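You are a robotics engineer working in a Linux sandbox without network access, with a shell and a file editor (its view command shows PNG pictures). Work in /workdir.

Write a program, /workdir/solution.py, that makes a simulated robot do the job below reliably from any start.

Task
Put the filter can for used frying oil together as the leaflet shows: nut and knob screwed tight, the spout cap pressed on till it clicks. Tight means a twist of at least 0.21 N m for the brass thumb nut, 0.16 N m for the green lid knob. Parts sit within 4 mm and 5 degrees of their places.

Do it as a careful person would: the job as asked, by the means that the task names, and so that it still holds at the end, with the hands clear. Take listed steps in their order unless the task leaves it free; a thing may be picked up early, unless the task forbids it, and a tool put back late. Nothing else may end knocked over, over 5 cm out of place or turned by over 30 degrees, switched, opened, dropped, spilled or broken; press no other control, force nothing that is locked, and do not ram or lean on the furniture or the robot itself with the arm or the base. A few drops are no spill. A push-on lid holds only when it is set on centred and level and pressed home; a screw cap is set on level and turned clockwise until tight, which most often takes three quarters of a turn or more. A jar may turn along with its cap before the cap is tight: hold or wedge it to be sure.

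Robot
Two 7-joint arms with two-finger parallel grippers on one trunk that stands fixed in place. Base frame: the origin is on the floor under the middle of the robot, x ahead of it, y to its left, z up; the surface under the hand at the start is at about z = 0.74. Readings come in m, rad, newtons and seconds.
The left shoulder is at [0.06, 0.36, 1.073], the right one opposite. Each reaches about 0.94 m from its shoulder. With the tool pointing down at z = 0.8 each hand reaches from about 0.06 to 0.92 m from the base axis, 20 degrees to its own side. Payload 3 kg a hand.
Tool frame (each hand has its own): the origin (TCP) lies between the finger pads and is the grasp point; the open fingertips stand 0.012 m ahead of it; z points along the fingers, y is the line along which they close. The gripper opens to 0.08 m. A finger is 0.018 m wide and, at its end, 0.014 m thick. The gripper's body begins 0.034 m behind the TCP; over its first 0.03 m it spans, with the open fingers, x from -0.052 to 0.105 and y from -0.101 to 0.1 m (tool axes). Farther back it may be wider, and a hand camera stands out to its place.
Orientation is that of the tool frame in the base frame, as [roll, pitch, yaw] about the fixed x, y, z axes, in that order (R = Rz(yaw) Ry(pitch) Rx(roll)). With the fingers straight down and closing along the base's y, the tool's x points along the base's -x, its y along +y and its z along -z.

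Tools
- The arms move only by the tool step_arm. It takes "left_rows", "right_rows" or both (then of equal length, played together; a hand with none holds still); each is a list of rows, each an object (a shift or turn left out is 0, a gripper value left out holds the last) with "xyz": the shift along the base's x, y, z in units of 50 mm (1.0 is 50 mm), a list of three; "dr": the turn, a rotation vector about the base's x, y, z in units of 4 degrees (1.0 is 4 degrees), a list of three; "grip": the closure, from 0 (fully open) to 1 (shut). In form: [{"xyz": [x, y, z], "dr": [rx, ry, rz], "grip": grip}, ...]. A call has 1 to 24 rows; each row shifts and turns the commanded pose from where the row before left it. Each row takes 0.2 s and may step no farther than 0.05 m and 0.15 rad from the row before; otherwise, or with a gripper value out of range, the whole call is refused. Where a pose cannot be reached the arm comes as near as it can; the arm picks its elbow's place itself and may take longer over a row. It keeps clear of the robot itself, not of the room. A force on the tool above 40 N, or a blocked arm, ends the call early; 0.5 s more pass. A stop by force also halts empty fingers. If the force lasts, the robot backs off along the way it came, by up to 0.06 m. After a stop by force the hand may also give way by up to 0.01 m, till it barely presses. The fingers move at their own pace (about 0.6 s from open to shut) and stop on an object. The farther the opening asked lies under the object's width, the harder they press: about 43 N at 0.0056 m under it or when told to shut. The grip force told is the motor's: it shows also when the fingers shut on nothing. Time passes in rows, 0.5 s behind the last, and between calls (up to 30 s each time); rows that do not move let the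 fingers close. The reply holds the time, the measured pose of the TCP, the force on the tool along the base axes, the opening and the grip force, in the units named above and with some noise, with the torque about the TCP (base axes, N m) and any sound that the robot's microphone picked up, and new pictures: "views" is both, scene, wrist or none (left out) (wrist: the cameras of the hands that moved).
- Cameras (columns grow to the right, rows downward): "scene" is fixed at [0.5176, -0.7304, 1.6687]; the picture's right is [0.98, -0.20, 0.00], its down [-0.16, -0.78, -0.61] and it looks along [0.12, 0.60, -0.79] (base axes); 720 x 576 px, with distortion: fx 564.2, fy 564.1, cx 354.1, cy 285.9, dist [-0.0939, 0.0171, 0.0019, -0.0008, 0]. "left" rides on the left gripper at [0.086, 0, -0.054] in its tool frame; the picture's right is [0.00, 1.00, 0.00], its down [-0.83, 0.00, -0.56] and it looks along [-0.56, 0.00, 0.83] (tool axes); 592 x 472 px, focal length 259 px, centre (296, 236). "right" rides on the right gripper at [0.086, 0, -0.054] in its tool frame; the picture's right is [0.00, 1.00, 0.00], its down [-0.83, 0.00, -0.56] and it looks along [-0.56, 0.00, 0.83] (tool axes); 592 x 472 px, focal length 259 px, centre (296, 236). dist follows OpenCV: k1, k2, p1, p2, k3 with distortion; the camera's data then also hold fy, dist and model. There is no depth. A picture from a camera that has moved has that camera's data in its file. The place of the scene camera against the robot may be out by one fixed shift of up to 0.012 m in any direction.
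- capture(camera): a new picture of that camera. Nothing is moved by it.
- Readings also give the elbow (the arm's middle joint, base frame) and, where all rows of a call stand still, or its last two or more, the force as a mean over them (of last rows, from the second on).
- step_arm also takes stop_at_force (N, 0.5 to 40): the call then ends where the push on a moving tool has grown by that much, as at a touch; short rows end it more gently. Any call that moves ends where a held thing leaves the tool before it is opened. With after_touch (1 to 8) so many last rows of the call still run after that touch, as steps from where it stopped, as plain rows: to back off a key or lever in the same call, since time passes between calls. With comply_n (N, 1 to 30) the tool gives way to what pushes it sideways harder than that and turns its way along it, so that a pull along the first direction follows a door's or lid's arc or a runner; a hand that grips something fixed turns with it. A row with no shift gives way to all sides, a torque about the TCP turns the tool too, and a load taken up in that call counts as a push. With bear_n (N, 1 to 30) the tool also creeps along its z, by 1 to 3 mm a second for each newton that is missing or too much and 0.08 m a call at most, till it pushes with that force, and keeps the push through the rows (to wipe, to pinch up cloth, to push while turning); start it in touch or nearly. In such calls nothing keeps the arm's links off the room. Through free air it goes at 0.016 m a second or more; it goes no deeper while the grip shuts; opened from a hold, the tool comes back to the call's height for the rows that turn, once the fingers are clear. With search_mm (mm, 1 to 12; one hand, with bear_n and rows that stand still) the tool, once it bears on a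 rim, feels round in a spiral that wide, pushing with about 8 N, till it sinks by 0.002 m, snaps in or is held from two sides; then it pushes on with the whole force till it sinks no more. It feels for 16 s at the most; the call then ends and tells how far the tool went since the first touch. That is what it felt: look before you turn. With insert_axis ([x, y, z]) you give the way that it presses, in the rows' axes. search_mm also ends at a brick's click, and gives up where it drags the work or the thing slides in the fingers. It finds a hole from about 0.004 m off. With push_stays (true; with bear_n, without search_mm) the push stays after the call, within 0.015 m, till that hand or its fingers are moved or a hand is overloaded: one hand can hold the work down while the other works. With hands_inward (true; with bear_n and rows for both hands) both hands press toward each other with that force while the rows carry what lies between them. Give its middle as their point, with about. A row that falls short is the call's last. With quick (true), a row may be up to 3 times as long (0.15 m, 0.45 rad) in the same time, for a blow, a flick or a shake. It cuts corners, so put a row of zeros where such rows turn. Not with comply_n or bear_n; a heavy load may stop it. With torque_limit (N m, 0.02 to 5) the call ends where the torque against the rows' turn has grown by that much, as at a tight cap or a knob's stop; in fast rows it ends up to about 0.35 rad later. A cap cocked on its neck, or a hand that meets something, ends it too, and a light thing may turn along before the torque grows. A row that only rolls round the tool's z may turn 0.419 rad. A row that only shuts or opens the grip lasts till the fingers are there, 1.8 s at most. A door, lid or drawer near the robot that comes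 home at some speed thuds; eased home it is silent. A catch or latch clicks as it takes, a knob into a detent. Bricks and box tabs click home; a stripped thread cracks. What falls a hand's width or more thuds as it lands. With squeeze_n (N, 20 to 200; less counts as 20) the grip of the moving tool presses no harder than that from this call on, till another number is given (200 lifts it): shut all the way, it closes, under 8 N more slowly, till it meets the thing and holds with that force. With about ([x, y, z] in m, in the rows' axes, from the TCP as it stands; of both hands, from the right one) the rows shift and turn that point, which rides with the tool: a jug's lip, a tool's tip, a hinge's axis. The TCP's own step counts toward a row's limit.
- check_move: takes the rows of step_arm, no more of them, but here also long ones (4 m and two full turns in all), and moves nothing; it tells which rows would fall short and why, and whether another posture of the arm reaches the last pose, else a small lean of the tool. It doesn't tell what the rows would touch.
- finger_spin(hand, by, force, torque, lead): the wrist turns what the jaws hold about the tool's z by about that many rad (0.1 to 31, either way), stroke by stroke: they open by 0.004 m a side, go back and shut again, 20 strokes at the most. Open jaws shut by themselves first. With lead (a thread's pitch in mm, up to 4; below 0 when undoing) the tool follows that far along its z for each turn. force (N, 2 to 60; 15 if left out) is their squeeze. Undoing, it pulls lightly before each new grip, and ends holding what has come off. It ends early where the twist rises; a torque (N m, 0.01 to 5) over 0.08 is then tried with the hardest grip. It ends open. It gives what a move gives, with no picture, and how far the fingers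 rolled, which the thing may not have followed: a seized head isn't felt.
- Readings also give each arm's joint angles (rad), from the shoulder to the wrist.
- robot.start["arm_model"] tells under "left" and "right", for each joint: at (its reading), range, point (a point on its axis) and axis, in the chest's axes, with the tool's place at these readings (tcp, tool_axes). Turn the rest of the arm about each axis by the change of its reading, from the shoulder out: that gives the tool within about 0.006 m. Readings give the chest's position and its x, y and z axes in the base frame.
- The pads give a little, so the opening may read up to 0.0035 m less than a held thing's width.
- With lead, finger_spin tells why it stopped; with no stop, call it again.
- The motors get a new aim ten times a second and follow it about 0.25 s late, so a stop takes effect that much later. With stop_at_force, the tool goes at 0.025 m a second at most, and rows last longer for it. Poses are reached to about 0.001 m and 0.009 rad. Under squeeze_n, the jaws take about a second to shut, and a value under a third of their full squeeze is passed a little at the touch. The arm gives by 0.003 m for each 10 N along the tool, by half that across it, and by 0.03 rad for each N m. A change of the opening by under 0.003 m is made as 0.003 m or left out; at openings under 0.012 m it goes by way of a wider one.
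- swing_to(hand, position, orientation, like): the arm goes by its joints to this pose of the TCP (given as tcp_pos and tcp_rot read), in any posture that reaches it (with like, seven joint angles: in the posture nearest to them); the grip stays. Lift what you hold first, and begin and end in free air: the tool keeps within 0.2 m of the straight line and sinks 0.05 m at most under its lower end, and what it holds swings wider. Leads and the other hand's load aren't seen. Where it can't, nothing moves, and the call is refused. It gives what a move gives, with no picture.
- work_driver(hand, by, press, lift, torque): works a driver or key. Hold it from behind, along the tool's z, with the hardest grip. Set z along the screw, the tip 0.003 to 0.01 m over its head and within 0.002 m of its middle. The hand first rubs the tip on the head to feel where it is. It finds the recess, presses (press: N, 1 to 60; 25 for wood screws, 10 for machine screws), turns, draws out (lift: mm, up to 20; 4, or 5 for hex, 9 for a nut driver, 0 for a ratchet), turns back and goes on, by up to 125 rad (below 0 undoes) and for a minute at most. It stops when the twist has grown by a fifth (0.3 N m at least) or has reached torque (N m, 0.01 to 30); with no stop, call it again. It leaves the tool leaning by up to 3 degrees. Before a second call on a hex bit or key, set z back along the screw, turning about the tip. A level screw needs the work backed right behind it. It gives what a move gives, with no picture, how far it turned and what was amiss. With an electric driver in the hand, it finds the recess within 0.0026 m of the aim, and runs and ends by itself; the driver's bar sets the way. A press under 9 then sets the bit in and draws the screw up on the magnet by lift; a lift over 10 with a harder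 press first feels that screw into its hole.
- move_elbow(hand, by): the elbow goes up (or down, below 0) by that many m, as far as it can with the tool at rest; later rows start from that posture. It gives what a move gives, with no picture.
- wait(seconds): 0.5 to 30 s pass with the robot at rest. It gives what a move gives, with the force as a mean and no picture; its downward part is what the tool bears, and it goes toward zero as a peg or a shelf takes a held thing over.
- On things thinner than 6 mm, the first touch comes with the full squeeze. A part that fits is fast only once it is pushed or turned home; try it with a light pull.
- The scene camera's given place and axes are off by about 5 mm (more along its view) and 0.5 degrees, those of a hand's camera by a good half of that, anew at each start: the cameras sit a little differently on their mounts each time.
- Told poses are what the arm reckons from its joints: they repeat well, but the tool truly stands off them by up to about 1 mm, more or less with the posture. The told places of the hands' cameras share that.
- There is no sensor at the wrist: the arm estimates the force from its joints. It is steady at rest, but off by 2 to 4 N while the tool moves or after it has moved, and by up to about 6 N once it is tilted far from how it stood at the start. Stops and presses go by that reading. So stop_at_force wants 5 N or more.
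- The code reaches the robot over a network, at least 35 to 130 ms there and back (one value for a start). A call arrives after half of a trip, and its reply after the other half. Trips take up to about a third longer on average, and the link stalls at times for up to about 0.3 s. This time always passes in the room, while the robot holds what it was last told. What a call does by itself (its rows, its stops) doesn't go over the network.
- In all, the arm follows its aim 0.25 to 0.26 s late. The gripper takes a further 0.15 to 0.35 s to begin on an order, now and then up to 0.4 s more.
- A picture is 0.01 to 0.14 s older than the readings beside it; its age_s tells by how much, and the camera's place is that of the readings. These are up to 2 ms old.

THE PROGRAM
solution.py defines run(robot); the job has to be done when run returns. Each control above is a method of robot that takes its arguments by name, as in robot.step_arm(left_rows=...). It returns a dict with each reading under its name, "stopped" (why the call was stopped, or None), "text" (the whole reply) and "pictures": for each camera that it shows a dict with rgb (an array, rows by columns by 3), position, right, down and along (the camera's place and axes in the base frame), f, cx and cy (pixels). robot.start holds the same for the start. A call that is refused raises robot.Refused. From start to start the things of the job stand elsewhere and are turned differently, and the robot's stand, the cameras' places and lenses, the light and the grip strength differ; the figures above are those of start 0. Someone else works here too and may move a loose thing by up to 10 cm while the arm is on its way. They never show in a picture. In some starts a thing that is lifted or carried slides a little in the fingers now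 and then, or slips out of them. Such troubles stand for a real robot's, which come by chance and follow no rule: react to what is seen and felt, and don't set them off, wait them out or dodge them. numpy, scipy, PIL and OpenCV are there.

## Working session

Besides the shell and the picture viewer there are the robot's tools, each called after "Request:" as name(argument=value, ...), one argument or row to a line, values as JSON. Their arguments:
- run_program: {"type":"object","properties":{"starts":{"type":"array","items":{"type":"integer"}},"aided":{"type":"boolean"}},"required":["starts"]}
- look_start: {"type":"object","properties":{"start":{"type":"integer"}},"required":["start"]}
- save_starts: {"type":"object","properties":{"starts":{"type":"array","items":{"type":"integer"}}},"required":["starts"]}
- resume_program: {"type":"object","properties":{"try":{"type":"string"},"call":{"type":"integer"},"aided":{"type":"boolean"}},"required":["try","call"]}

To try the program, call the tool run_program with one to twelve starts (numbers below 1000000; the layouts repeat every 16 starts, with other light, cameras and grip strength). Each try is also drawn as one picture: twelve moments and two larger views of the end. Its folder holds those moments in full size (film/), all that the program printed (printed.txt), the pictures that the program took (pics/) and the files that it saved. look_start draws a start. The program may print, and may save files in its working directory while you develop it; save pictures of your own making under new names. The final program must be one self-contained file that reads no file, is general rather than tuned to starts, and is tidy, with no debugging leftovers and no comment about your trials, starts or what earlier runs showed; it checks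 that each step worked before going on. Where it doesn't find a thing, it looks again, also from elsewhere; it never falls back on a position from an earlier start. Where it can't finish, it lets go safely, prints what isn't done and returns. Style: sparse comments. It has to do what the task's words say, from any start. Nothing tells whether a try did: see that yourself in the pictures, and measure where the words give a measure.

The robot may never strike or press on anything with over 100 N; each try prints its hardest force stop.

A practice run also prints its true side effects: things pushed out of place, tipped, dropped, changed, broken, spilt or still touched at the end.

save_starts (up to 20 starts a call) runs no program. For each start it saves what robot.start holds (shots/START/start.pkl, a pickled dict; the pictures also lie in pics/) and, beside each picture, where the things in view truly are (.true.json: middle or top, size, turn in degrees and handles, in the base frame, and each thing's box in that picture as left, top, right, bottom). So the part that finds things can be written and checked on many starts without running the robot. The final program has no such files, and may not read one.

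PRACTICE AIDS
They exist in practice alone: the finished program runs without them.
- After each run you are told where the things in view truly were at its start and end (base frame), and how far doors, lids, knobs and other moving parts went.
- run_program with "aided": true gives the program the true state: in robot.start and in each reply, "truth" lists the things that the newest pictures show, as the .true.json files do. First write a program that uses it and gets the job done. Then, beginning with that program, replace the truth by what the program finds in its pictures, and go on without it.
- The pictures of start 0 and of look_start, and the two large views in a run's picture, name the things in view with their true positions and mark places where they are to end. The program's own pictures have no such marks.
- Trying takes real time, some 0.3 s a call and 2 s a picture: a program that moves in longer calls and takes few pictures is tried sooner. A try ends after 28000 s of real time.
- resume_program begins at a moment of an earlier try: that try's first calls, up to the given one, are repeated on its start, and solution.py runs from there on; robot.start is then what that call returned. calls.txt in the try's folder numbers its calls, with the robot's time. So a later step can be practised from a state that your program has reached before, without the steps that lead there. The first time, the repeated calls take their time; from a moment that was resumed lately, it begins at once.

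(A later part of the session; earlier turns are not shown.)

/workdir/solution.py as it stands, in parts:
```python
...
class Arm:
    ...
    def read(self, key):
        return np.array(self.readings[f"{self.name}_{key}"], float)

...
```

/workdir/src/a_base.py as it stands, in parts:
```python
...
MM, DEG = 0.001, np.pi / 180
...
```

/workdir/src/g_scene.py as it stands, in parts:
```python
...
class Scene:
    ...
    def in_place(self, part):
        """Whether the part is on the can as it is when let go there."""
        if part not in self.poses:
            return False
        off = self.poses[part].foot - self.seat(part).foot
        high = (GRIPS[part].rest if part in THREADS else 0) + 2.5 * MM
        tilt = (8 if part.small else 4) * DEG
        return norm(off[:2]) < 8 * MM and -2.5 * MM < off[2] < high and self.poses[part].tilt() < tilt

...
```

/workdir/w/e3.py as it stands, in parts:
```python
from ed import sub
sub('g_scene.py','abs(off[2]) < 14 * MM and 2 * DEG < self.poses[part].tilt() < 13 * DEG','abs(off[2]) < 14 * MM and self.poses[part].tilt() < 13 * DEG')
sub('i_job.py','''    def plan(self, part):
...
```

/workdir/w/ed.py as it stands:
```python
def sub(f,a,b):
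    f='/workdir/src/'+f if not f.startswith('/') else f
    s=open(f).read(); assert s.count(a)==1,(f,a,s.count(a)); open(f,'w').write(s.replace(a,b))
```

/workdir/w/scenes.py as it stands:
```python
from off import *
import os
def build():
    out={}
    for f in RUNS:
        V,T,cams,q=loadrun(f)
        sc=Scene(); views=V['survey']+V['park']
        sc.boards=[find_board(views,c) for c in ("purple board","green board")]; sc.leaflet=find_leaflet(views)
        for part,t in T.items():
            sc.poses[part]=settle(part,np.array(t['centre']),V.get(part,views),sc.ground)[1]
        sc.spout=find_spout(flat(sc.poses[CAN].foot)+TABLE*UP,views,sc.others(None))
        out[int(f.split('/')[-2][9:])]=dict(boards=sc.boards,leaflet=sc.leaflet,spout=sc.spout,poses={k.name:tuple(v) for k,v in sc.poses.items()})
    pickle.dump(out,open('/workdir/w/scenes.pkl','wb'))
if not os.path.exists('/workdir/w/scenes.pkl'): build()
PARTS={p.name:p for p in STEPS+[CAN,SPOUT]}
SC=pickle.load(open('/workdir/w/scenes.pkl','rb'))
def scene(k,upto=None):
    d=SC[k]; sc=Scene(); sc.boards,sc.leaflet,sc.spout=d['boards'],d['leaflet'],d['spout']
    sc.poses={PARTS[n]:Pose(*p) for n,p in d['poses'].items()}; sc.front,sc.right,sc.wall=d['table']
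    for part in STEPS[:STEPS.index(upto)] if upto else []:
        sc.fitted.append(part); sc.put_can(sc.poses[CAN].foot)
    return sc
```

```bash
cd /workdir && sed -n 1,320p src/i_job.py
```

```text
MATES = {BOWL: CAN, CARTRIDGE: BOWL, NUT: BOWL, SIEVE: BOWL, LID: SIEVE, KNOB: LID, CAP: SPOUT}
# Where each hand looks from, first and while something is missing: x, y, turn inward, tip back and opening.
STATIONS = [[(0.56, 0.22, 0, 14, 0.08), (0.7, 0.24, 0, 14, 0.04), (0.53, 0.36, 0, 30, 0.06)],
            [(0.76, 0.17, 90, 14, 0.08), (0.55, 0.2, 90, 14, 0.08)],
            [(0.42, 0.05, 0, 14, 0.08), (0.62, 0.03, 0, 14, 0.08), (0.66, 0.38, 0, 14, 0.08)]]


def downward(R):
    """The way in which a held part slides between the pads, in the tool's frame."""
    return unit(R[2] * [-1, 0, -1])


def held_pose(part, hold, view):
    """The score and the pose, in the tool's frame, that the hand's camera makes of the held part."""
    view = copy(view)
    view.load = None
    p, R = view.tool
    give, lean = (2 * MM, (3 if grip_for(part, hold).reach else 0.5) * MM, 2 * MM), (0.04, 0.15, 0.04)
    found = []
    for turn, sink in product(vec(0, -8, 8) * DEG, vec(0, 4, 8, 12, 16) * MM):
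        guess = hold.out_of(sink * downward(R), rot(turn * Y)).out_of(p, R)
        pose = fit(part, guess, [view], give=give, lean=lean, axes=R, reaches=(8, 6, 4, 3, 2, 2))
        found.append((quality(part, pose, [view]) - 0.1 * bool(turn or sink), pose.into(p, R)))
    return max(found, key=lambda f: f[0])


class Job:
    def __init__(self, robot):
        readings = dict(robot.start)
        self.arms = {name: Arm(robot, name, readings) for name in SIDE}
        self.scene, self.calibrated = Scene(), False
        self.fastened, self.sightings, self.misses = set(), {}, 0

    def planner(self, part=None, arm=None):
        """A planner that keeps clear of all but the part and, for one arm, of the other hand."""
        clouds = [self.scene.cloud(part)]
        if arm:
            other = self.arms[OTHER[arm.name]]
            clouds.append(other.p + box_points(hand_boxes(other.opening), 5) @ other.R.T)
        return Planner(self.scene, np.vstack(clouds))

    # Getting about

    def over_can(self, arm, R):
        """The height of the tool at which the hand and its load just clear the can."""
        return self.scene.height() + 0.01 - (box_points(hand_boxes(arm.opening, arm.load)) @ R[2]).min()

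    def travel(self, arm, p, R, within=3 * MM):
        """Goes up, across and down, as high as it takes to pass over everything."""
        boxes, levels = hand_boxes(arm.opening, arm.load), np.arange(max(arm.p[2], p[2]), 1.25, 0.015)
        # The robot keeps its hands apart by itself if no way is well clear of the other one.
        for planner, level in product((self.planner(arm=arm), self.planner()), levels):
            stops = [(arm.p, arm.R), (flat(arm.p) + level * UP, arm.R), (flat(p) + level * UP, R)]
            if planner.tightness(arm.name, boxes, way(arm.name, stops[1], stops[2], 0.025), 0.01) < np.inf:
                break
        else:
            raise Trouble(f"the {arm.name} hand has no clear way")
        # Below the can's top the hand feels its way down, since things may have been moved.
        stops.append((flat(p) + np.clip(self.over_can(arm, R), p[2], level) * UP, R))
        stride = 0.025 if arm.load else 0.04
        poses = [pose for a, b in zip(stops, stops[1:]) for pose in way(arm.name, a, b, stride)]
        # Near the wall the elbow is raised on the way, before it can swing out.
        piece = 6 if self.scene.wall - p[1] < 0.3 else len(poses)
        for k in range(0, len(poses) - 1, piece):
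            arm.follow(poses[k:k + piece + 1])
            arm.raise_elbow()
        if arm.p[2] > p[2] + 5 * MM and arm.feel(p - arm.p, 5 * MM, 9):
            arm.shift(0.04 * UP)
            raise Lost(f"something is in the {arm.name} hand's way")
        arm.move(p, R, within)

    def park(self, arm):
        R = rot(-SIDE[arm.name] * 80 * DEG * UP) @ DOWN
        p = vec(0.62, 0.4 * SIDE[arm.name], self.over_can(arm, R) + 0.02 if arm.load else 1.15)
        if norm(arm.p - p) > 0.02:
            self.travel(arm, p, R, 0.02)

    def use(self, name):
        self.park(self.arms[OTHER[name]])
        return self.arms[name]

    # Looking

    def survey(self, views):
        """Looks over the whole table for the can and the loose parts, from more places if need be."""
        scene = self.scene
        self.sightings.clear()
        for stations in STATIONS:
            for name in [name for name in SIDE if not self.arms[name].load]:
                arm = self.use(name)
                for x, y, yaw, tip, opening in stations:
                    R = rot(-SIDE[name] * yaw * DEG * UP) @ rot(tip * DEG * Y) @ DOWN
                    self.travel(arm, vec(x, y * SIDE[name], 1.1), R, 0.02)
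                    arm.grip(opening)
                    views.append(arm.look())
            if stations is STATIONS[1] and CAN in scene.poses:
                views += self.look_at(arm, scene.top(), scene.poses[scene.top()], 0.1)
            if not self.calibrated:
                for arm in self.arms.values():
                    arm.camera.calibrate([view for view in views if view.camera is arm.camera])
                boards = [find_board(views, colour) for colour in ("purple board", "green board")]
                scene.boards, scene.leaflet = [b for b in boards if b is not None], find_leaflet(views)
                scene.front, scene.right, scene.wall = find_table(views)
                self.calibrated = True
            score = self.identify(views) or self.identify_unseated(views)
            if score > LIKE_ENOUGH + 0.07:
                return
        if not score and self.holder():
            self.put_down(self.use(self.holder().name))
        if not score or self.missing():
            raise Lost(f"the {'part' if score else 'can'} is not to be seen")

    def missing(self):
        return self.scene.due() not in [None, *self.scene.poses] and not self.holder()

    def identify_unseated(self, views):
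        """Looks whether the can's top part has left its seat; if so, the job goes back to that part."""
        scene = self.scene
        fitted, poses = scene.fitted, scene.poses
        if scene.top() is not CAN:
            scene.fitted = fitted[:fitted.index(scene.top())]
            score = self.identify(views)
            if score > LIKE_ENOUGH:
                return score
        scene.fitted, scene.poses = fitted, poses
        return 0

    def identify(self, views):
        """Finds the can and the loose parts; returns how sure the part that is due is, or 0 without the can."""
        scene, held = self.scene, self.holder() and self.holder().load.part
        top, wanted = scene.top(), scene.due()
        loose = [part for part in sorted(STEPS, key=lambda part: -part.radius)
                 if part not in scene.fitted and part not in self.fastened and part is not held]
        known, scene.poses, scores = scene.poses, {}, {}

        def find(part, least):
            if part not in scene.poses:
                scores[part], pose = scene.locate(part, views, known.get(part), part is wanted)
                scene.poses.update({part: pose} if scores[part] > least else {})

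        for least, part in product((SURE, LIKE_ENOUGH), [top] + [part for part in loose if not part.small]):
            find(part, least)
        can = scene.poses.get(top)
        # The part whose turn it is may have come to rest on the can and hide its top.
        if not can and wanted in scene.poses and scene.rides(wanted):
            can = scene.poses[wanted] if scene.poses[wanted].tilt() < 4 * DEG else known.get(top)
        if not can:
            scene.poses = known
            return 0
        self.note_can(can.foot, views)
        scene.poses.update({part: scene.seat(part) for part in self.fastened})
        for part in sorted((part for part in loose if part.small), key=lambda part: part is wanted):
            find(part, LIKE_ENOUGH)
        # What is out of sight is still kept clear of, and looked for first, where it was.
        scene.poses.update({part: known[part] for part in loose if part in known and part not in scene.poses})
        return max(scores[wanted], 0.01) if wanted in loose else 1

    def note_can(self, middle, views):
        scene = self.scene
        covers = [(part, Pose(flat(middle) + (TABLE + part.seat) * UP, UP)) for part in scene.fitted if not part.small]
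        scene.spout = find_spout(flat(middle) + TABLE * UP, views, covers, scene.spout)
        scene.put_can(middle)

    def look_at(self, arm, part, pose, slant=0.55):
        """Two close pictures of the part from different sides."""
        planner, views = self.planner(arm=arm), []
        over_can = norm(flat(pose.foot - self.scene.seat(CAN).foot)) < 0.12 and pose.foot[2] > TABLE + 0.05
        lowest = self.scene.height() + 0.02 if over_can or part is CAN else TABLE + 0.06
        for _ in range(2):
            vantage = planner.vantage(arm, part, pose, [view.eye for view in views], lowest, slant)
            if vantage is None:
                raise Trouble(f"the {arm.name} hand cannot get a look at the {part.name}")
            self.travel(arm, *vantage)
            views.append(arm.look())
        return views

    def check_seen(self, part, pose, views):
        others = self.scene.others(part)
        for view in views:
            found = support(part, pose, [view], others)
            if len(found) > 12 and found.mean() < 0.33:
                raise Lost(f"the {part.name} is not where it was", views[-1:])

    def measure_loose(self, part, views, anew):
        """Fits a part that lies about, where it was or, if anew, wherever and however it shows best."""
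        scene, others = self.scene, self.scene.others(part)
        guess = scene.poses.pop(part)
        if anew:
            score, guess = scene.locate(part, views, guess)
            if score < LIKE_ENOUGH:
                raise Lost(f"the {part.name} is not where it was", views[-1:])
        pose = levelled(part, fit(part, guess, views, others, give=(0.005, 0.005, 0.003)), views, scene.ground, others)
        self.check_seen(part, pose, views)
        scene.poses[part] = pose
        return pose

    def measure_level(self, part, guess, views):
        """Fits a part of the can that stands level at a known height."""
        others, rise = self.scene.others(part), (0.1 if part is SPOUT else 0.7) * MM
        pose = shift_to_fit(part, guess, views, others, 0.01)
        pose = fit(part, pose, views, others, give=(0.005, 0.005, rise), lean=(0.005,) * 3)
        self.check_seen(part, pose, views)
        return pose

    def measure_top(self, views):
        scene, top = self.scene, self.scene.top()
        scene.put_can(shift_to_fit(top, scene.poses[top], views, (), 0.01).foot)
        pose = self.measure_level(top, scene.poses[top], views)
        scene.put_can(pose.foot)
        return pose

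    def measure_can(self, views):
        """Follows small shifts and turns of the can."""
        self.note_can(self.measure_top(views).foot, views)

    def measure_spout(self, views):
        scene = self.scene
        axis, others = scene.seat(CAN).foot, scene.others(SPOUT)
        guesses = [shift_to_fit(SPOUT, scene.seat(SPOUT).out_of(axis - turn @ axis, turn), views, others, 0.008)
                   for turn in rot(vec(0, -6, 6, -12, 12)[:, None] * DEG * UP)]
        pose = self.measure_level(SPOUT, max(guesses, key=lambda guess: quality(SPOUT, guess, views, others)), views)
        scene.spout = unit(flat(pose.foot - axis))
        return pose

    def measure_mate(self, part, views):
        """Where the part is to go, by what it goes onto."""
        pose = self.measure_spout(views) if part is CAP else self.measure_top(views)
        return Pose(flat(pose.at(part.seat + GRIPS[part].meet - MATES[part].seat)) + (TABLE + part.seat) * UP, UP)

    def check_load(self, arm, view):
        """Follows the held part if it has slid in the fingers; returns whether the picture bears the hold out."""
        part, hold, seen = arm.load
        score, now = held_pose(part, seen, view)
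        if score < 0.25:
            return False
        # One picture tells little of a small part's distance, so only its shift across the line of sight counts.
        across, down = unit(np.cross(Y, part.middle(seen) - LENS)), downward(arm.R)
        slid, share = (part.middle(now) - part.middle(seen)) @ across, down @ across
        if not part.small:
            arm.load = view.load = Load(part, now, now)
        elif abs(slid) > 1.3 * MM and abs(share) > 0.3:
            axis = swing(seen.axis, now.axis) @ hold.axis if between(seen.axis, now.axis) > 9 * DEG else hold.axis
            arm.load = view.load = Load(part, Pose(part.middle(hold) + slid / share * down - axis * part.height / 2, axis), now)
        return True

    # Taking up and putting down

    def holder(self):
        return next((arm for arm in self.arms.values() if arm.load), None)

    def hand_for(self, part):
        """The hand that is to take the part or, if there is none, the one on its side."""
        plan = self.planner(part).take(part)
        return self.use(plan.name if plan else "left" if self.scene.poses[part].foot[1] > 0 else "right")

    def plan(self, part):
        plan = self.planner(part).take(part)
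        if not plan:
            self.make_room(part)
            raise Lost(f"the can had to be moved for the {part.name}")
        return plan

    def close_in(self, arm, p, R, name):
        """Brings the open fingers round the thing from just behind it, feeling for anything in the way."""
        arm.move(p - 0.03 * R[:, 2], R)
        if arm.feel(p - arm.p, 3 * MM) and norm(arm.p - p) > 2 * MM:
            arm.shift(-HOVER * R[:, 2])
            raise Lost(f"the fingers met something on their way to the {name}")
        arm.move(p, R)

    def clasp(self, arm, width, wide, name):
        arm.grip(0)
        if not max(0.6 * MM, width - 2.5 * MM) < arm.opening < width + 2.5 * MM:
            arm.grip(wide)
            arm.shift(-HOVER * arm.R[:, 2])
            raise Lost(f"the grip on the {name} is wrong")

    def take_handle(self, arm, shift):
        """Grips the can's handle so that the can may then slide by shift."""
        aim = self.planner().slide(shift, [arm.name])
        if aim is None:
            raise Trouble("the can's handle is out of reach")
        _, p, R = aim
        arm.grip(HANDLE_WIDE)
        self.travel(arm, p - HOVER * R[:, 2], R)
        self.close_in(arm, p, R, "handle")
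        self.clasp(arm, HANDLE_WIDTH, HANDLE_WIDE, "handle")

    def leave_handle(self, arm):
        arm.grip(HANDLE_WIDE)
        arm.shift(-HOVER * arm.R[:, 2])

    def make_room(self, part):
        """Slides the can by its handle to the nearest place at which the part can be taken and put in."""
        scene, planner = self.scene, self.planner()
        shift = planner.freeing_shift(part)
        if shift is None:
            raise Lost(f"neither hand can take the {part.name}")
        arm = self.use(planner.slide(shift)[0])
        arm.grip(0.08)
        self.measure_can(self.look_at(arm, scene.top(), scene.poses[scene.top()]))
        self.take_handle(arm, shift)
        start = arm.p
        arm.feel(shift, 5 * MM, 18)
        scene.shift_can(arm.p - start)
        self.leave_handle(arm)

    def pick(self, part):
        scene = self.scene
        if part is CAP:
            arm = self.use("left" if scene.spout[1] > 0 else "right")
            arm.grip(0.08)
            views = self.look_at(arm, SPOUT, scene.seat(SPOUT))
            self.measure_can(views)
            self.measure_spout(views)
        arm = self.hand_for(part)
        arm.grip(0.08)
        views = self.look_at(arm, part, scene.poses[part])
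        pose = self.measure_loose(part, views, anew=True)
        if scene.in_place(part) or scene.cocked(part):
```

```bash
cd /workdir && sed -n 320,620p src/i_job.py
```

```text
        if scene.in_place(part) or scene.cocked(part):
            return
        _, name, hold, R = self.plan(part)
        arm, grip = self.use(name), grip_for(part, hold)
        p, R = tool_pose(hold, pose, R)
        self.travel(arm, p - HOVER * R[:, 2], R)
        arm.grip(grip.wide)
        pose = self.measure_loose(part, views + [arm.look()], anew=False)
        self.close_in(arm, *tool_pose(hold, pose, R), part.name)
        self.clasp(arm, grip.width, grip.wide, part.name)
        taken = pinched(part, scene.poses.pop(part).into(arm.p, arm.R))
        hold = Pose(vec(taken.foot[0], pinched(part, hold).foot[1], taken.foot[2]), taken.axis)
        arm.load, self.misses = Load(part, hold, held_pose(part, hold, arm.look())[1]), 0
        arm.shift(0.035 * UP, 6 * MM)
        if not self.check_load(arm, arm.look()) or norm(part.middle(arm.load.hold) - part.middle(hold)) > 4.5 * MM:
            scene.poses[part] = pose
            self.set_down(arm)
            raise Trouble(f"the {part.name} slides in the fingers")

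    def put_down(self, arm):
        """Leaves the held part between the arms, upright or as nearly so as the hand can turn it."""
        scene, (part, hold, _) = self.scene, arm.load
        planner = self.planner(part, arm)
        aim = (planner.put_down(arm.name, part, hold, planner.good_spots(part))[1]
               or planner.put_down(arm.name, part, hold, scene.free_spots(part))[1])
        if aim is None:
            raise Trouble(f"there is no room to put the {part.name} down")
        p, R = aim
        self.travel(arm, p + 0.03 * UP, R)
        spot = flat(part.middle(hold.out_of(p, R)))
        scene.poses[part] = Pose(spot + scene.ground(spot[None])[0] * UP, UP)
        self.set_down(arm)

    def set_down(self, arm):
        part, hold, _ = arm.load
        arm.feel(-0.04 * UP, 2 * MM)
        arm.shift(0.5 * MM * UP)
        arm.grip(grip_for(part, hold).wide)
        arm.shift(-(HOVER if part.small else 2 * HOVER) * arm.R[:, 2])

    # Putting in

    def put_in(self, arm):
        """Sets the held part into its place; returns False if it is not held right for that."""
        scene, part = self.scene, arm.load.part
        grip, mate = GRIPS[part], MATES[part]
        R = self.planner(part).put_in(arm.name, part, arm.load.hold)[1]
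        if R is None or self.misses > 1:
            return False
        views = [view for view in self.sightings.get(mate, []) if view.camera is arm.camera]
        if self.misses:
            views = self.look_at(arm, mate, scene.seat(mate))
            self.measure_mate(part, views)
        above = max(grip.meet + 0.025, (scene.height() + 0.014 - scene.seat(part).foot[2]) * (part is not CAP))
        self.travel(arm, *tool_pose(arm.load.hold, Pose(scene.seat(part).at(above), UP), R))
        if part is not CAP:
            return self.let_in(arm, views, above)
        # The other hand holds the can by its handle, so that it does not tip under the push on its spout.
        # That may shift the can a little, so earlier pictures no longer count.
        other = self.arms[OTHER[arm.name]]
        self.take_handle(other, 0 * UP)
        try:
            return self.let_in(arm, [], above)
        finally:
            self.leave_handle(other)

    def let_in(self, arm, views, above):
        """Brings the held part from above its place into it; returns False if it has shifted too far for that."""
        scene, part = self.scene, arm.load.part
        grip = GRIPS[part]
        views.append(arm.look())
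        if not self.check_load(arm, views[-1]) or abs(lean_of(arm.load.hold)) > grip.lean + 2 * DEG:
            return False
        seat = self.measure_mate(part, views)
        arm.sounds.clear()
        self.lower(arm, seat, above)
        if part in THREADS:
            scene.poses[part] = Pose(seat.at(grip.rest), UP)
            self.screw(arm, part)
            return True
        if part is CAP:
            self.press_home(arm)
        elif part is not CARTRIDGE:
            arm.shift(MM * UP)
        arm.grip(grip.wide)
        scene.poses[part] = seat
        arm.shift(0.04 * UP)
        return True

    def lower(self, arm, seat, above):
        """Lowers the held part onto its place, feeling for anything in the way."""
        part, hold, _ = arm.load
        grip = GRIPS[part]

        def aim(height):
            return tool_pose(hold, Pose(seat.at(height), UP), arm.R)

        def height():
            return hold.out_of(arm.p, arm.R).foot[2] - seat.foot[2]

        # The hand cannot follow the cartridge to the bowl's floor: it is let go on the post.
        lands = part is not CARTRIDGE
        arm.move(*aim(above))
        touched = arm.feel(aim(grip.meet + 4 * MM)[0] - arm.p, 4 * MM)
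        if not touched:
            arm.move(*aim(grip.meet + 4 * MM), within=0.25 * MM)
            touched = arm.feel((grip.rest - 8 * MM * lands - height()) * UP)
        short = height() > grip.rest + min(4 * MM, 0.55 * (grip.meet - grip.rest))
        if (short or lands and not touched) and not (part in THREADS and self.has_caught(arm)):
            arm.shift((above - height()) * UP)
            self.misses += 1
            raise Trouble(f"the {part.name} {'stops short of' if short else 'does not meet'} its place")

    def push_down(self, part):
        """Pushes on the high side of a cocked part with the shut fingers, down and a little inward."""
        scene, pose = self.scene, self.scene.poses[part]
        high = -unit(flat(pose.axis))
        spot = pose.at(part.height) + (part.radius - 4 * MM) * frame(pose.axis, high)[:, 1] + 0.012 * UP
        course, depth = -UP - 0.3 * high, spot[2] - 0.014 - scene.seat(part).at(part.height)[2]
        options = [(strain(name, spot, R), name, R) for name, R in product(SIDE, rot(SPINS[:, None] * UP) @ DOWN)]
        _, name, R = min(options, key=lambda o: o[0])
        arm = self.use(name)
        arm.grip(0)
        self.travel(arm, spot - 0.015 * course, R, MM)
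        arm.feel((depth + 0.015) * course, force=8)
        arm.shift(0.04 * UP)
        scene.poses[part] = scene.seat(part)
        return arm

    def has_caught(self, arm):
        """Lifts the held thumb screw a little; if what it goes onto comes along, lowers it again."""
        mate = MATES[arm.load.part]
        pose, start = self.scene.poses[mate], arm.p
        arm.shift(9 * MM * UP, 2 * MM)
        view = arm.look()
        lifted = max(quality(mate, Pose(pose.at(rise), UP), [view]) for rise in vec(4, 6, 8, 10) * MM)
        if lifted < quality(mate, pose, [view]):
            return False
        arm.feel(start - arm.p - 4 * MM * UP)
        return True

    def grip_screw(self, arm, part, middle, height, yaw):
        """Takes hold of a thumb screw on its thread, from just above."""
        p, R = flat(middle) + (TABLE + part.seat + THREADS[part].held + height) * UP, rot(yaw * UP) @ DOWN
        arm.move(p + 4 * MM * UP, R, 2 * MM, 0.04)
        arm.raise_elbow()
        arm.move(p, R, 0.9 * MM)
        self.clasp(arm, GRIPS[part].width, GRIPS[part].wide, part.name)

    def reach_screw(self, part):
        """Brings an open hand round a thumb screw that is on its thread."""
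        _, name, hold, R = self.plan(part)
        arm = self.use(name)
        p, R = tool_pose(hold, self.scene.poses[part], R)
        arm.grip(GRIPS[part].wide)
        self.travel(arm, p + HOVER * UP, R)
        self.close_in(arm, p + 4 * MM * UP, R, part.name)
        return arm

    def screw(self, arm, part):
        """Turns the part stroke by stroke, pressing so that what is under it stays put, until it is twice felt tight."""
        thread, foot = THREADS[part], self.scene.poses[part].foot
        left, tight, felt = foot[2] - TABLE - part.seat, 0, False
        straight = bearing(foot - shoulder(arm.name)) + SIDE[arm.name] * ROLL_MIDDLE
        for _ in range(24):
            if not arm.load:
                # The stroke that tries the twist again starts crosswise, which brings the part back to the middle.
                self.grip_screw(arm, part, foot, max(left, 0), straight + (0.63 if felt else 2.2))
            room = ROLL_SPAN + SIDE[arm.name] * (arm.read("joint angles")[6] - ROLL_MIDDLE) - 0.1
            count, angle = (10, 7 * DEG) if felt else (int(np.clip(room / (12 * DEG), 1, 21)), 12 * DEG)
            overdue = np.clip(-left / MM - 1, 0, 5)
            arm.load = None
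            stopped = arm.step([row()] * 3 + [row(turn=-angle * UP)] * count, torque_limit=thread.twist - 0.01 * overdue,
                               bear_n=8 if left > 1.2 * MM else 16 + 0.6 * overdue)
            # A hand that has slid down onto the bowl's rim feels a twist that is not the thread's.
            felt = "torque" in (stopped or "") and arm.p[2] > TABLE + part.seat + thread.held - 3.5 * MM
            arm.grip(GRIPS[part].wide)
            arm.shift(0.012 * UP)
            left, tight = left - count * angle / (2 * np.pi) * thread.lead, tight + felt
            if tight == 2:
                break
        arm.shift(0.04 * UP)
        self.scene.poses[part] = self.scene.seat(part)
        if tight < 2:
            raise Lost(f"the {part.name} does not get tight")
        self.fastened.add(part)

    def press_home(self, arm):
        """Pushes the cap down in small steps until it clicks."""
        start = arm.read("contact_force")[2]
        for _ in range(14):
            clicked = any("snap" in sound or "click" in sound for sound in arm.sounds)
            arm.step([row(-1.2 * MM * UP), row(), row()])
            if clicked:
                return self.fastened.add(CAP)
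            if arm.read("contact_force")[2] - start > 30 and not arm.sounds:
                break

    def check_fitted(self, arm, part):
        """Looks whether the part sits level and at its height."""
        scene = self.scene
        views = self.look_at(arm, part, scene.poses[part])
        if part.small and part is not CAP:
            self.measure_can(views)
        others = scene.others(part)
        pose = shift_to_fit(part, scene.poses[part], views, others, 0.008)
        pose = fit(part, pose, views, others, give=(0.005,) * 3, lean=(0.02 if part.small else 0.1,) * 3)
        self.check_seen(part, pose, views)
        scene.poses[part] = pose
        if not scene.in_place(part):
            # What has clicked or is tight must not be pulled at: it is looked for again instead.
            raise (Lost if part in self.fastened else Trouble)(f"the {part.name} does not sit right")
        if pose.foot[2] > TABLE + part.seat + 2.5 * MM:
            self.fastened.discard(part)
            raise Trouble(f"the {part.name} is not down yet")
        scene.fitted.append(part)
        scene.put_can(scene.poses[scene.top()].foot)
        self.sightings[scene.top()] = views

    def fit_part(self, part):
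        scene, arm = self.scene, None
        for _ in range(10):
            if self.holder():
                arm = self.use(self.holder().name)
                if arm.load.part is not part or not self.put_in(arm):
                    self.put_down(arm)
            elif not scene.in_place(part):
                arm = self.push_down(part) if scene.cocked(part) else self.pick(part)
            elif part in THREADS and part not in self.fastened:
                arm = self.reach_screw(part)
                self.screw(arm, part)
            else:
                return self.check_fitted(self.use(arm.name) if arm else self.hand_for(part), part)
        raise Trouble(f"the {part.name} cannot be taken the right way")

    def centre_lid(self):
        """Looks whether the play of the parts has left the lid off the can's axis, and draws it back by its knob."""
        scene, part = self.scene, KNOB
        for _ in range(4):
            arm = self.hand_for(part)
            arm.grip(0.08)
            views = self.look_at(arm, CAN, scene.poses[CAN], 0.9)
            lid = self.measure_level(LID, scene.poses[LID], views)
            scene.put_can(lid.foot)
            can = self.measure_level(CAN, scene.poses[CAN], views)
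            off = flat(lid.foot - can.foot)
            if norm(off) < 1.8 * MM:
                return
            arm = self.reach_screw(part)
            yaw = min(bearing(off) + vec(1, -1) * np.pi / 2, key=lambda a: strain(arm.name, arm.p, rot(a * UP) @ DOWN))
            self.grip_screw(arm, part, can.foot, 0, yaw)
            arm.grip(GRIPS[part].wide)
            arm.shift(0.04 * UP)
            scene.put_can(can.foot)
        raise Trouble("the lid does not stay in the middle")

    def work(self):
        """Tries each step a few times, looking anew when something is lost; returns whether all of them worked."""
        scene, tries, last = self.scene, Counter(), None
        while tries[scene.due()] < 12:
            tries[scene.due()] += 1
            try:
                if isinstance(last, Lost) or self.missing():
                    self.survey(getattr(last, "views", []))
                if not scene.due():
                    self.centre_lid()
                    return True
                self.fit_part(scene.due())
                last = None
            except Trouble as trouble:
                print(f"{(scene.due() or LID).name}: {trouble}")
                last = trouble
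        return False

    def withdraw(self):
        for arm in sorted(self.arms.values(), key=lambda arm: not arm.load):
            try:
                if arm.load:
                    self.put_down(self.use(arm.name))
                self.park(arm)
            except Trouble as trouble:
                print(f"{arm.name} hand: {trouble}")


def run(robot):
    job = Job(robot)
    done = job.work()
    job.withdraw()
    left = [part.name for part in STEPS if part not in job.scene.fitted] or ["centring the lid"]
    print("The can is put together." if done else "Not done: " + ", ".join(left))
```

```bash
cd /workdir && cat w/debug.py && cat w/build.py && cat w/ed.py && cat w/plantest.py
```

```text
import pickle, traceback, time as _time
np.set_printoptions(precision=1, suppress=True, linewidth=220, legacy='1.25')
_N = {'cream oil can': CAN, 'filter bowl': BOWL, 'filter cartridge': CARTRIDGE, 'mesh sieve': SIEVE, 'oil can lid': LID,
      'brass thumb nut': NUT, 'green lid knob': KNOB, 'spout cap': CAP}
_T, _LOG, _S = {}, [], {'t': 0, 'tag': '', 'calls': 0, 't0': _time.time()}
def _p(*a):
    with open('dbg.txt', 'a') as f: print(f"[{_S['t']:.0f} c{_S['calls']} v{len(_LOG)} r{_time.time() - _S['t0']:.0f}]", *a, file=f)
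def _mm(v): return np.round(np.asarray(v) * 1000, 1)
def _err(part, pose):
    t = _T.get(part)
    if not t: return f'at {_mm(part.middle(pose))} tilt {pose.tilt()/DEG:.1f}'
    return f"err {_mm(part.middle(pose) - t['centre'])} tilt {pose.tilt()/DEG:.1f}/{t['tilt']}"
def _wrap(cls, name, after=None, before=None):
    if not hasattr(cls, name): return
    old = getattr(cls, name)
    def new(self, *a, **k):
        if before: before(self, *a, **k)
        r = old(self, *a, **k)
        if after: after(self, r, *a, **k)
        return r
    setattr(cls, name, new)
class _Robot:
    def __init__(s, r): s.r, s.start, s.Refused = r, r.start, r.Refused
    def __getattr__(s, n):
        def f(**k):
            r = getattr(s.r, n)(**k); _S['calls'] += 1; _S['t'] = r.get('t', _S['t'])
            _S['ey'] = max(_S.get('ey', 0), r['left_elbow'][1]) if 'left_elbow' in r else _S.get('ey', 0)
            if 'left_elbow' in r: _S.setdefault('trace', []).append((_S['t'], n, _S['tag'], {h: np.r_[r[h + '_tcp_pos'], r[h + '_tcp_rot'], r[h + '_elbow'], r[h + '_joint angles'], r[h + '_contact_force'], r[h + '_opening']] for h in SIDE}))
            st = r.get('stopped')
            if st and 'changed by as much' not in st and 'torque grew' not in st: _p('STOP', st[:150])
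            for l in r['text'].splitlines():
                if l.startswith('heard') or not l.startswith(('t:', 'left', 'right', 'chest', 'stop', 'truth', 'picture')): _p('  >>', l[:160])
            return r
        return f
def _look(arm, view, *a):
    now = {_N[t['name']]: t for t in arm.readings.get('truth') or [] if t['name'] in _N}
    for part, t in now.items():
        if part in _T and norm(np.array(t['centre']) - _T[part]['centre']) > .012 and not (arm.load and arm.load.part is part):
            if _S.get('held') is not part and (part is CAN or part not in _S['job'].scene.fitted): _p('  MOVED', part.name, _T[part]['centre'], '->', t['centre'], 'tilt', t['tilt'], 'yaw', _T[part]['yaw'], t['yaw'])
    if arm.load: _S['held'] = arm.load.part
    _T.update(now)
    _LOG.append(dict(hand=arm.name, p=arm.p, R=arm.R, opening=arm.opening, tag=_S['tag'], truth={k.name: v for k, v in now.items()},
                     load=arm.load and (arm.load.part.name, tuple(arm.load.hold), tuple(arm.load.seen)), t=_S['t'], f=arm.camera.f, centre=arm.camera.centre,
                     poses={k.name: tuple(v) for k, v in _S['job'].scene.poses.items()}, fitted=[q.name for q in _S['job'].scene.fitted], spout=_S['job'].scene.spout))
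_wrap(Arm, 'look', _look)
def _tag(name):
    def f(self, *a, **k):
        _S['tag'] = name + ' ' + ' '.join(x.name for x in a if isinstance(x, (Part, Arm))); _p(_S['tag'].upper())
    return f
for _n in ('survey', 'pick', 'put_down', 'put_in', 'check_fitted', 'take_handle', 'has_caught', 'set_down', 'make_room', 'centre_lid', 'reach_screw', 'push_down', 'identify_unseated'): _wrap(Job, _n, before=_tag(_n))
_wrap(Job, '__init__', lambda j, r, *a: _S.update(job=j))
_wrap(Camera, 'calibrate', lambda c, r, v: _p('  calib', round(r, 2), _mm(c.shift[:3]), c.shift[3:] / DEG))
_wrap(Job, 'identify', lambda j, r, *a: _p('  ', round(r, 2), ' | '.join(f'{q.name} {_err(q, ps)}' for q, ps in j.scene.poses.items() if q not in j.scene.fitted or q is j.scene.top())))
_wrap(Job, 'plan', lambda j, r, part: r and _p('  plan', r.name, f'lean {lean_of(r.hold)/DEG:.0f} cost {r.cost:.1f}'))
_wrap(Job, 'measure_loose', lambda j, r, part, views, *a, **k: _p('  loose', _err(part, r), 'q', [round(quality(part, r, [v], j.scene.others(part)), 2) for v in views]))
_wrap(Job, 'measure_level', lambda j, r, part, g, views: _p('  level', part.name, _mm(r.foot), _err(part, r), 'q', [round(quality(part, r, [v], j.scene.others(part)), 2) for v in views]))
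_wrap(Job, 'note_can', lambda j, r, *a: _p('  spout', round(bearing(j.scene.spout) / DEG), CAN in _T and _T[CAN]['yaw'] + 180))
_wrap(Job, 'clasp', lambda j, r, arm, *a: a[-1] == 'handle' and _p('  clasp', _mm(arm.opening)))
def _load(j, r, arm, view):
    if not arm.load: return
    part, hold, seen = arm.load; t = _T.get(part)
    v = copy(view); v.load = None
    true = t and _mm((np.array(t['centre']) - arm.p) @ arm.R)
    _p('  load', 'hold', _mm(part.middle(hold)), f'{lean_of(hold)/DEG:.1f}', 'seen', _mm(part.middle(seen)), f'{lean_of(seen)/DEG:.1f}', 'true', true,
       f"tilt {hold.out_of(arm.p, arm.R).tilt()/DEG:.1f}/{t and t['tilt']}", 'q', round(quality(part, seen.out_of(*v.tool), [v]), 2), 'op', _mm(arm.opening), 'F', arm.read('grip_force'))
_wrap(Job, 'check_load', _load)
_wrap(Job, 'lower', lambda j, r, arm, seat, *a: _p('  lowered to', _mm(arm.load.hold.out_of(arm.p, arm.R).foot - seat.foot), 'F', arm.read('contact_force')))
def _step(arm, r, rows, **k):
    if 'bear_n' in k: _S.setdefault('tw', []).append('%s%.0f@%.1f%s' % ('L' if abs(rows[-1]['dr'][2]) > 2.5 else 's', k['bear_n'], arm.p[2] * 1000, '*' + r.split()[3] if r else ''))
    if rows[0].get('grip') == 1: _S['op'] = arm.opening
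    if arm.load: _S['op'] = arm.opening
_wrap(Arm, 'step', _step)
_wrap(Job, 'screw', lambda j, r, *a: _p('  strokes', *_S.pop('tw', [])))
_wrap(Job, 'press_home', lambda j, r, arm: _p('  pressed', _mm(arm.p), arm.read('contact_force'), j.arms[OTHER[arm.name]].read('contact_force')))
def _rel(q):
    if q not in _T or CAN not in _T: return q.name
    s = heading(np.radians(_T[CAN]['yaw'] + 180.))
    return f"{q.name} {_mm(np.array(_T[q]['centre']) - _T[CAN]['centre'] - (.0013 + SPOUT_REACH * (q is CAP)) * s - (q.seat + q.height / 2 - .055) * UP)} {_T[q]['tilt']}"
_wrap(Job, 'check_fitted', lambda j, r, arm, part: (_p('  FITTED', _rel(part)), _dump()))
_wrap(Job, 'survey', lambda j, r, *a: _dump())
_wrap(Arm, 'call', lambda arm, r, control, **k: 'by' in k and _p('  elbow', arm.name, _mm(arm.read('elbow'))))
_wrap(Planner, 'freeing_shift', lambda j, r, *a: _p('  shift', r if r is None else _mm(r)))
_oi = Trouble.__init__
def _ti(self, *a):
    _oi(self, *a); _p('!!', type(self).__name__, *a, [f.name for f in traceback.extract_stack()[-6:-1] if f.name != 'new'], 'op', _mm(_S.get('op', 0)), *_S.pop('tw', []))
Trouble.__init__ = _ti
_run = run
def _finish():
    job = _S['job']
    _p('END', ' | '.join(_rel(q) for q in STEPS), 'cpu', round(_time.process_time()), 'elbow y max', _S.get('ey'))
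    _dump()
def _dump():
    job = _S['job']
    pickle.dump(dict(log=_LOG, trace=_S.get('trace'), cams={n: (a.camera.shift, a.camera.grey) for n, a in job.arms.items()}, boards=job.scene.boards, leaflet=job.scene.leaflet, table=(job.scene.front, job.scene.right, job.scene.wall)), open('dbg.pkl', 'wb'))
def run(robot):
    try:
        _run(_Robot(robot))
    except Exception:
        print('CRASH'); _p(traceback.format_exc())
    _finish()
import glob,sys
def source(upto='z'):
    return '\n\n'.join(open(f).read() for f in sorted(glob.glob('/workdir/src/*.py')) if f.split('/')[-1][0]<=upto)
if __name__=='__main__':
    s=source()
    for f in sys.argv[1:]: s+='\n\n'+open(f).read()
    open('/workdir/solution.py','w').write(s)
def sub(f,a,b):
    f='/workdir/src/'+f if not f.startswith('/') else f
    s=open(f).read(); assert s.count(a)==1,(f,a,s.count(a)); open(f,'w').write(s.replace(a,b))
from scenes import *
for k in (map(int,sys.argv[1:]) if sys.argv[1:] else sorted(SC)):
    sc=scene(k); out=[]
    for part in STEPS:
        t0=time.process_time(); s=part.name[:4]
        for n in range(4):
            pl=Planner(sc,sc.cloud(part)); plan=pl.take(part)
            if not plan:
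                sh=Planner(sc,sc.cloud()).freeing_shift(part)
                s+=f' SLIDE{sh}'
                if sh is None: break
                sc.shift_can(sh); continue
            s+=f' {plan.name[0]}{lean_of(plan.hold)/DEG:.0f} c{plan.cost:.1f}'
            if pl.put_in(plan.name,part,plan.hold)[1] is not None: break
            c,(p,R)=pl.put_down(plan.name,part,plan.hold,pl.good_spots(part)); ps=plan.hold.out_of(p,R); spot=flat(part.middle(ps)); spot=spot+sc.ground(spot[None])[0]*UP
            s+=f' >{ps.tilt()/DEG:.0f}@{spot[:2]}'; sc.poses[part]=Pose(spot,UP)
        out.append(s+f' {time.process_time()-t0:.0f}s')
        sc.fitted.append(part); sc.put_can(sc.poses[CAN].foot)
    print(k,' | '.join(out),flush=True)
```

```bash
cd /workdir/w && python - <<'E'
from ed import sub
sub('g_scene.py','-2.5 * MM < off[2] < high','-5 * MM < off[2] < high')
E
cp -r ../src src_ctx10a; timeout 560 python plantest.py 2>&1 | cut -c1-330
```

```text
0 bowl l-10 c3.9 0s | cart r0 c2.6 0s | nut r0 c1.8 0s | siev r0 c1.3 0s | lid l-20 c1.4 0s | knob r20 c11.3 >0@[0.51 0.  ] r0 c1.6 1s | cap SLIDE[-0.1   0.06  0.  ] r-30 c16.6 >0@[ 0.48 -0.14] l-15 c4.3 139s
1 bowl l0 c0.0 0s | cart l0 c3.2 1s | nut r0 c4.4 0s | siev r0 c1.3 0s | lid l25 c2.0 1s | knob r0 c1.3 0s | cap SLIDE[-0.07 -0.03  0.  ] l55 c20.8 >0@[0.4  0.04] l-25 c4.6 146s
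2 bowl l0 c0.0 0s | cart l0 c7.7 0s | nut r15 c11.2 >0@[0.48 0.  ] r0 c1.9 2s | siev r0 c0.6 0s | lid l10 c0.6 0s | knob r-20 c13.6 >0@[0.45 0.06] r0 c1.5 1s | cap SLIDE[0.04 0.03 0.  ] r115 c37.8 >62@[0.5 0. ] l-15 c3.0 78s
3 bowl l0 c0.0 0s | cart r25 c11.3 >0@[0.5 0. ] r0 c1.6 3s | nut r0 c2.3 0s | siev r0 c1.3 0s | lid l5 c0.4 0s | knob r0 c1.1 0s | cap l-15 c3.0 1s
4 bowl l0 c0.0 0s | cart l0 c1.5 0s | nut r0 c4.5 0s | siev r0 c0.4 0s | lid l10 c0.7 0s | knob r0 c2.1 0s | cap l-15 c4.5 1s
5 bowl l0 c0.0 0s | cart r0 c1.8 0s | nut r0 c4.4 0s | siev r0 c1.3 0s | lid l-30 c15.4 >0@[0.46 0.02] r5 c0.3 3s | knob r0 c1.8 0s | cap SLIDE[0.   0.03 0.  ] r35 c14.8 >0@[0.44 0.  ] l-15 c3.2 48s
6 bowl l0 c0.0 0s | cart l0 c7.2 0s | nut r0 c4.7 0s | siev r0 c0.5 0s | lid l10 c0.5 0s | knob r0 c4.6 0s | cap l-15 c5.2 1s
7 bowl l0 c0.0 0s | cart r-30 c13.8 >0@[0.5 0. ] l0 c1.9 3s | nut r0 c2.5 0s | siev r0 c0.4 0s | lid l15 c0.8 0s | knob l0 c2.3 0s | cap l-15 c2.9 1s
8 bowl l10 c2.9 0s | cart r0 c1.9 0s | nut r0 c2.3 0s | siev r0 c1.3 0s | lid l0 c0.0 0s | knob l0 c1.2 0s | cap r15 c12.0 >0@[0.5 0. ] l-20 c3.7 8s
9 bowl l0 c0.0 0s | cart SLIDE[-0.04 -0.03  0.  ] l-30 c13.9 >0@[0.42 0.  ] r0 c2.7 34s | nut r20 c11.8 >0@[0.42 0.02] r0 c2.5 3s | siev r0 c0.4 0s | lid l15 c0.9 0s | knob r15 c11.2 >0@[0.43 0.02] r0 c2.1 1s | cap SLIDE[-0.04  0.03  0.  ] r5 c14.0 >0@[0.4  0.08] l-30 c4.9 65s
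10 bowl l0 c0.2 0s | cart l0 c2.3 0s | nut r0 c3.9 0s | siev r0 c1.3 0s | lid l25 c1.6 1s | knob r-30 c16.1 >0@[ 0.47 -0.04] l0 c1.5 3s | cap l-25 c3.7 1s
```

```bash
cd /workdir && python w/build.py && awk 'length>120{print FILENAME":"FNR": "length}' src/*.py; python - <<'E'
import re,ast,collections
s=open('/workdir/solution.py').read()
t=ast.parse(s)
defs=set()
for n in ast.walk(t):
    if isinstance(n,(ast.FunctionDef,ast.ClassDef)): defs.add(n.name)
    if isinstance(n,ast.Name) and isinstance(n.ctx,ast.Store): defs.add(n.id)
    if isinstance(n,ast.Attribute) and isinstance(n.ctx,ast.Store): defs.add(n.attr)
    if isinstance(n,ast.alias): defs.add(n.asname or n.name)
uses=collections.Counter()
for n in ast.walk(t):
    if isinstance(n,ast.Name) and isinstance(n.ctx,ast.Load): uses[n.id]+=1
    if isinstance(n,ast.Attribute) and isinstance(n.ctx,ast.Load): uses[n.attr]+=1
print([d for d in defs if not uses[d]])
# unused locals / args
for f in ast.walk(t):
    if isinstance(f,ast.FunctionDef):
        st={n.id for n in ast.walk(f) if isinstance(n,ast.Name) and isinstance(n.ctx,ast.Store)}|{a.arg for a in f.args.args}
        ld={n.id for n in ast.walk(f) if isinstance(n,ast.Name) and isinstance(n.ctx,ast.Load)}
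        if st-ld-{'_','self'}: print(f.name,st-ld-{'_','self'})
E
python -m pyflakes solution.py 2>&1 | head; cd w; timeout 500 python plantest.py 11 12 13 14 15 2>&1 | cut -c1-330
```

```text
src/c_camera.py:113: 123
src/e_find.py:117: 124
src/e_find.py:166: 126
src/e_find.py:174: 124
src/e_find.py:250: 126
src/g_scene.py:79: 124
src/g_scene.py:149: 143
src/h_plan.py:69: 122
src/h_plan.py:250: 123
src/i_job.py:243: 128
src/i_job.py:480: 121
src/i_job.py:492: 121
['_', 'on_level']
python3.13: No module named pyflakes
11 bowl l0 c0.0 0s | cart l40 c19.3 >0@[ 0.44 -0.06] l0 c1.6 9s | nut r15 c11.3 >0@[ 0.44 -0.04] l0 c2.0 2s | siev r0 c1.1 0s | lid r5 c0.3 0s | knob l0 c5.9 0s | cap l-20 c5.4 1s
12 bowl l0 c0.0 0s | cart l-15 c11.7 >0@[ 0.42 -0.02] l0 c2.3 3s | nut r0 c4.2 0s | siev r0 c0.4 0s | lid l25 c1.8 0s | knob l0 c1.1 0s | cap l-30 c6.9 1s
13 bowl l35 c12.9 >0@[0.5  0.04] l0 c0.0 3s | cart l0 c1.3 0s | nut r0 c4.4 0s | siev r0 c1.3 0s | lid l5 c0.4 0s | knob r0 c5.9 0s | cap r130 c37.4 >77@[0.5 0. ] l-15 c3.0 12s
14 bowl l0 c0.0 0s | cart l0 c2.9 0s | nut r0 c2.3 0s | siev r0 c1.3 0s | lid l5 c0.5 0s | knob r0 c1.4 0s | cap r0 c12.0 >0@[0.48 0.08] l-15 c3.2 7s
15 bowl l0 c0.1 0s | cart r35 c12.3 >0@[0.46 0.04] l0 c2.6 3s | nut l0 c5.2 0s | siev r0 c1.4 0s | lid l0 c0.0 0s | knob r55 c17.4 >0@[0.47 0.04] l0 c2.4 2s | cap l-15 c3.2 1s
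```

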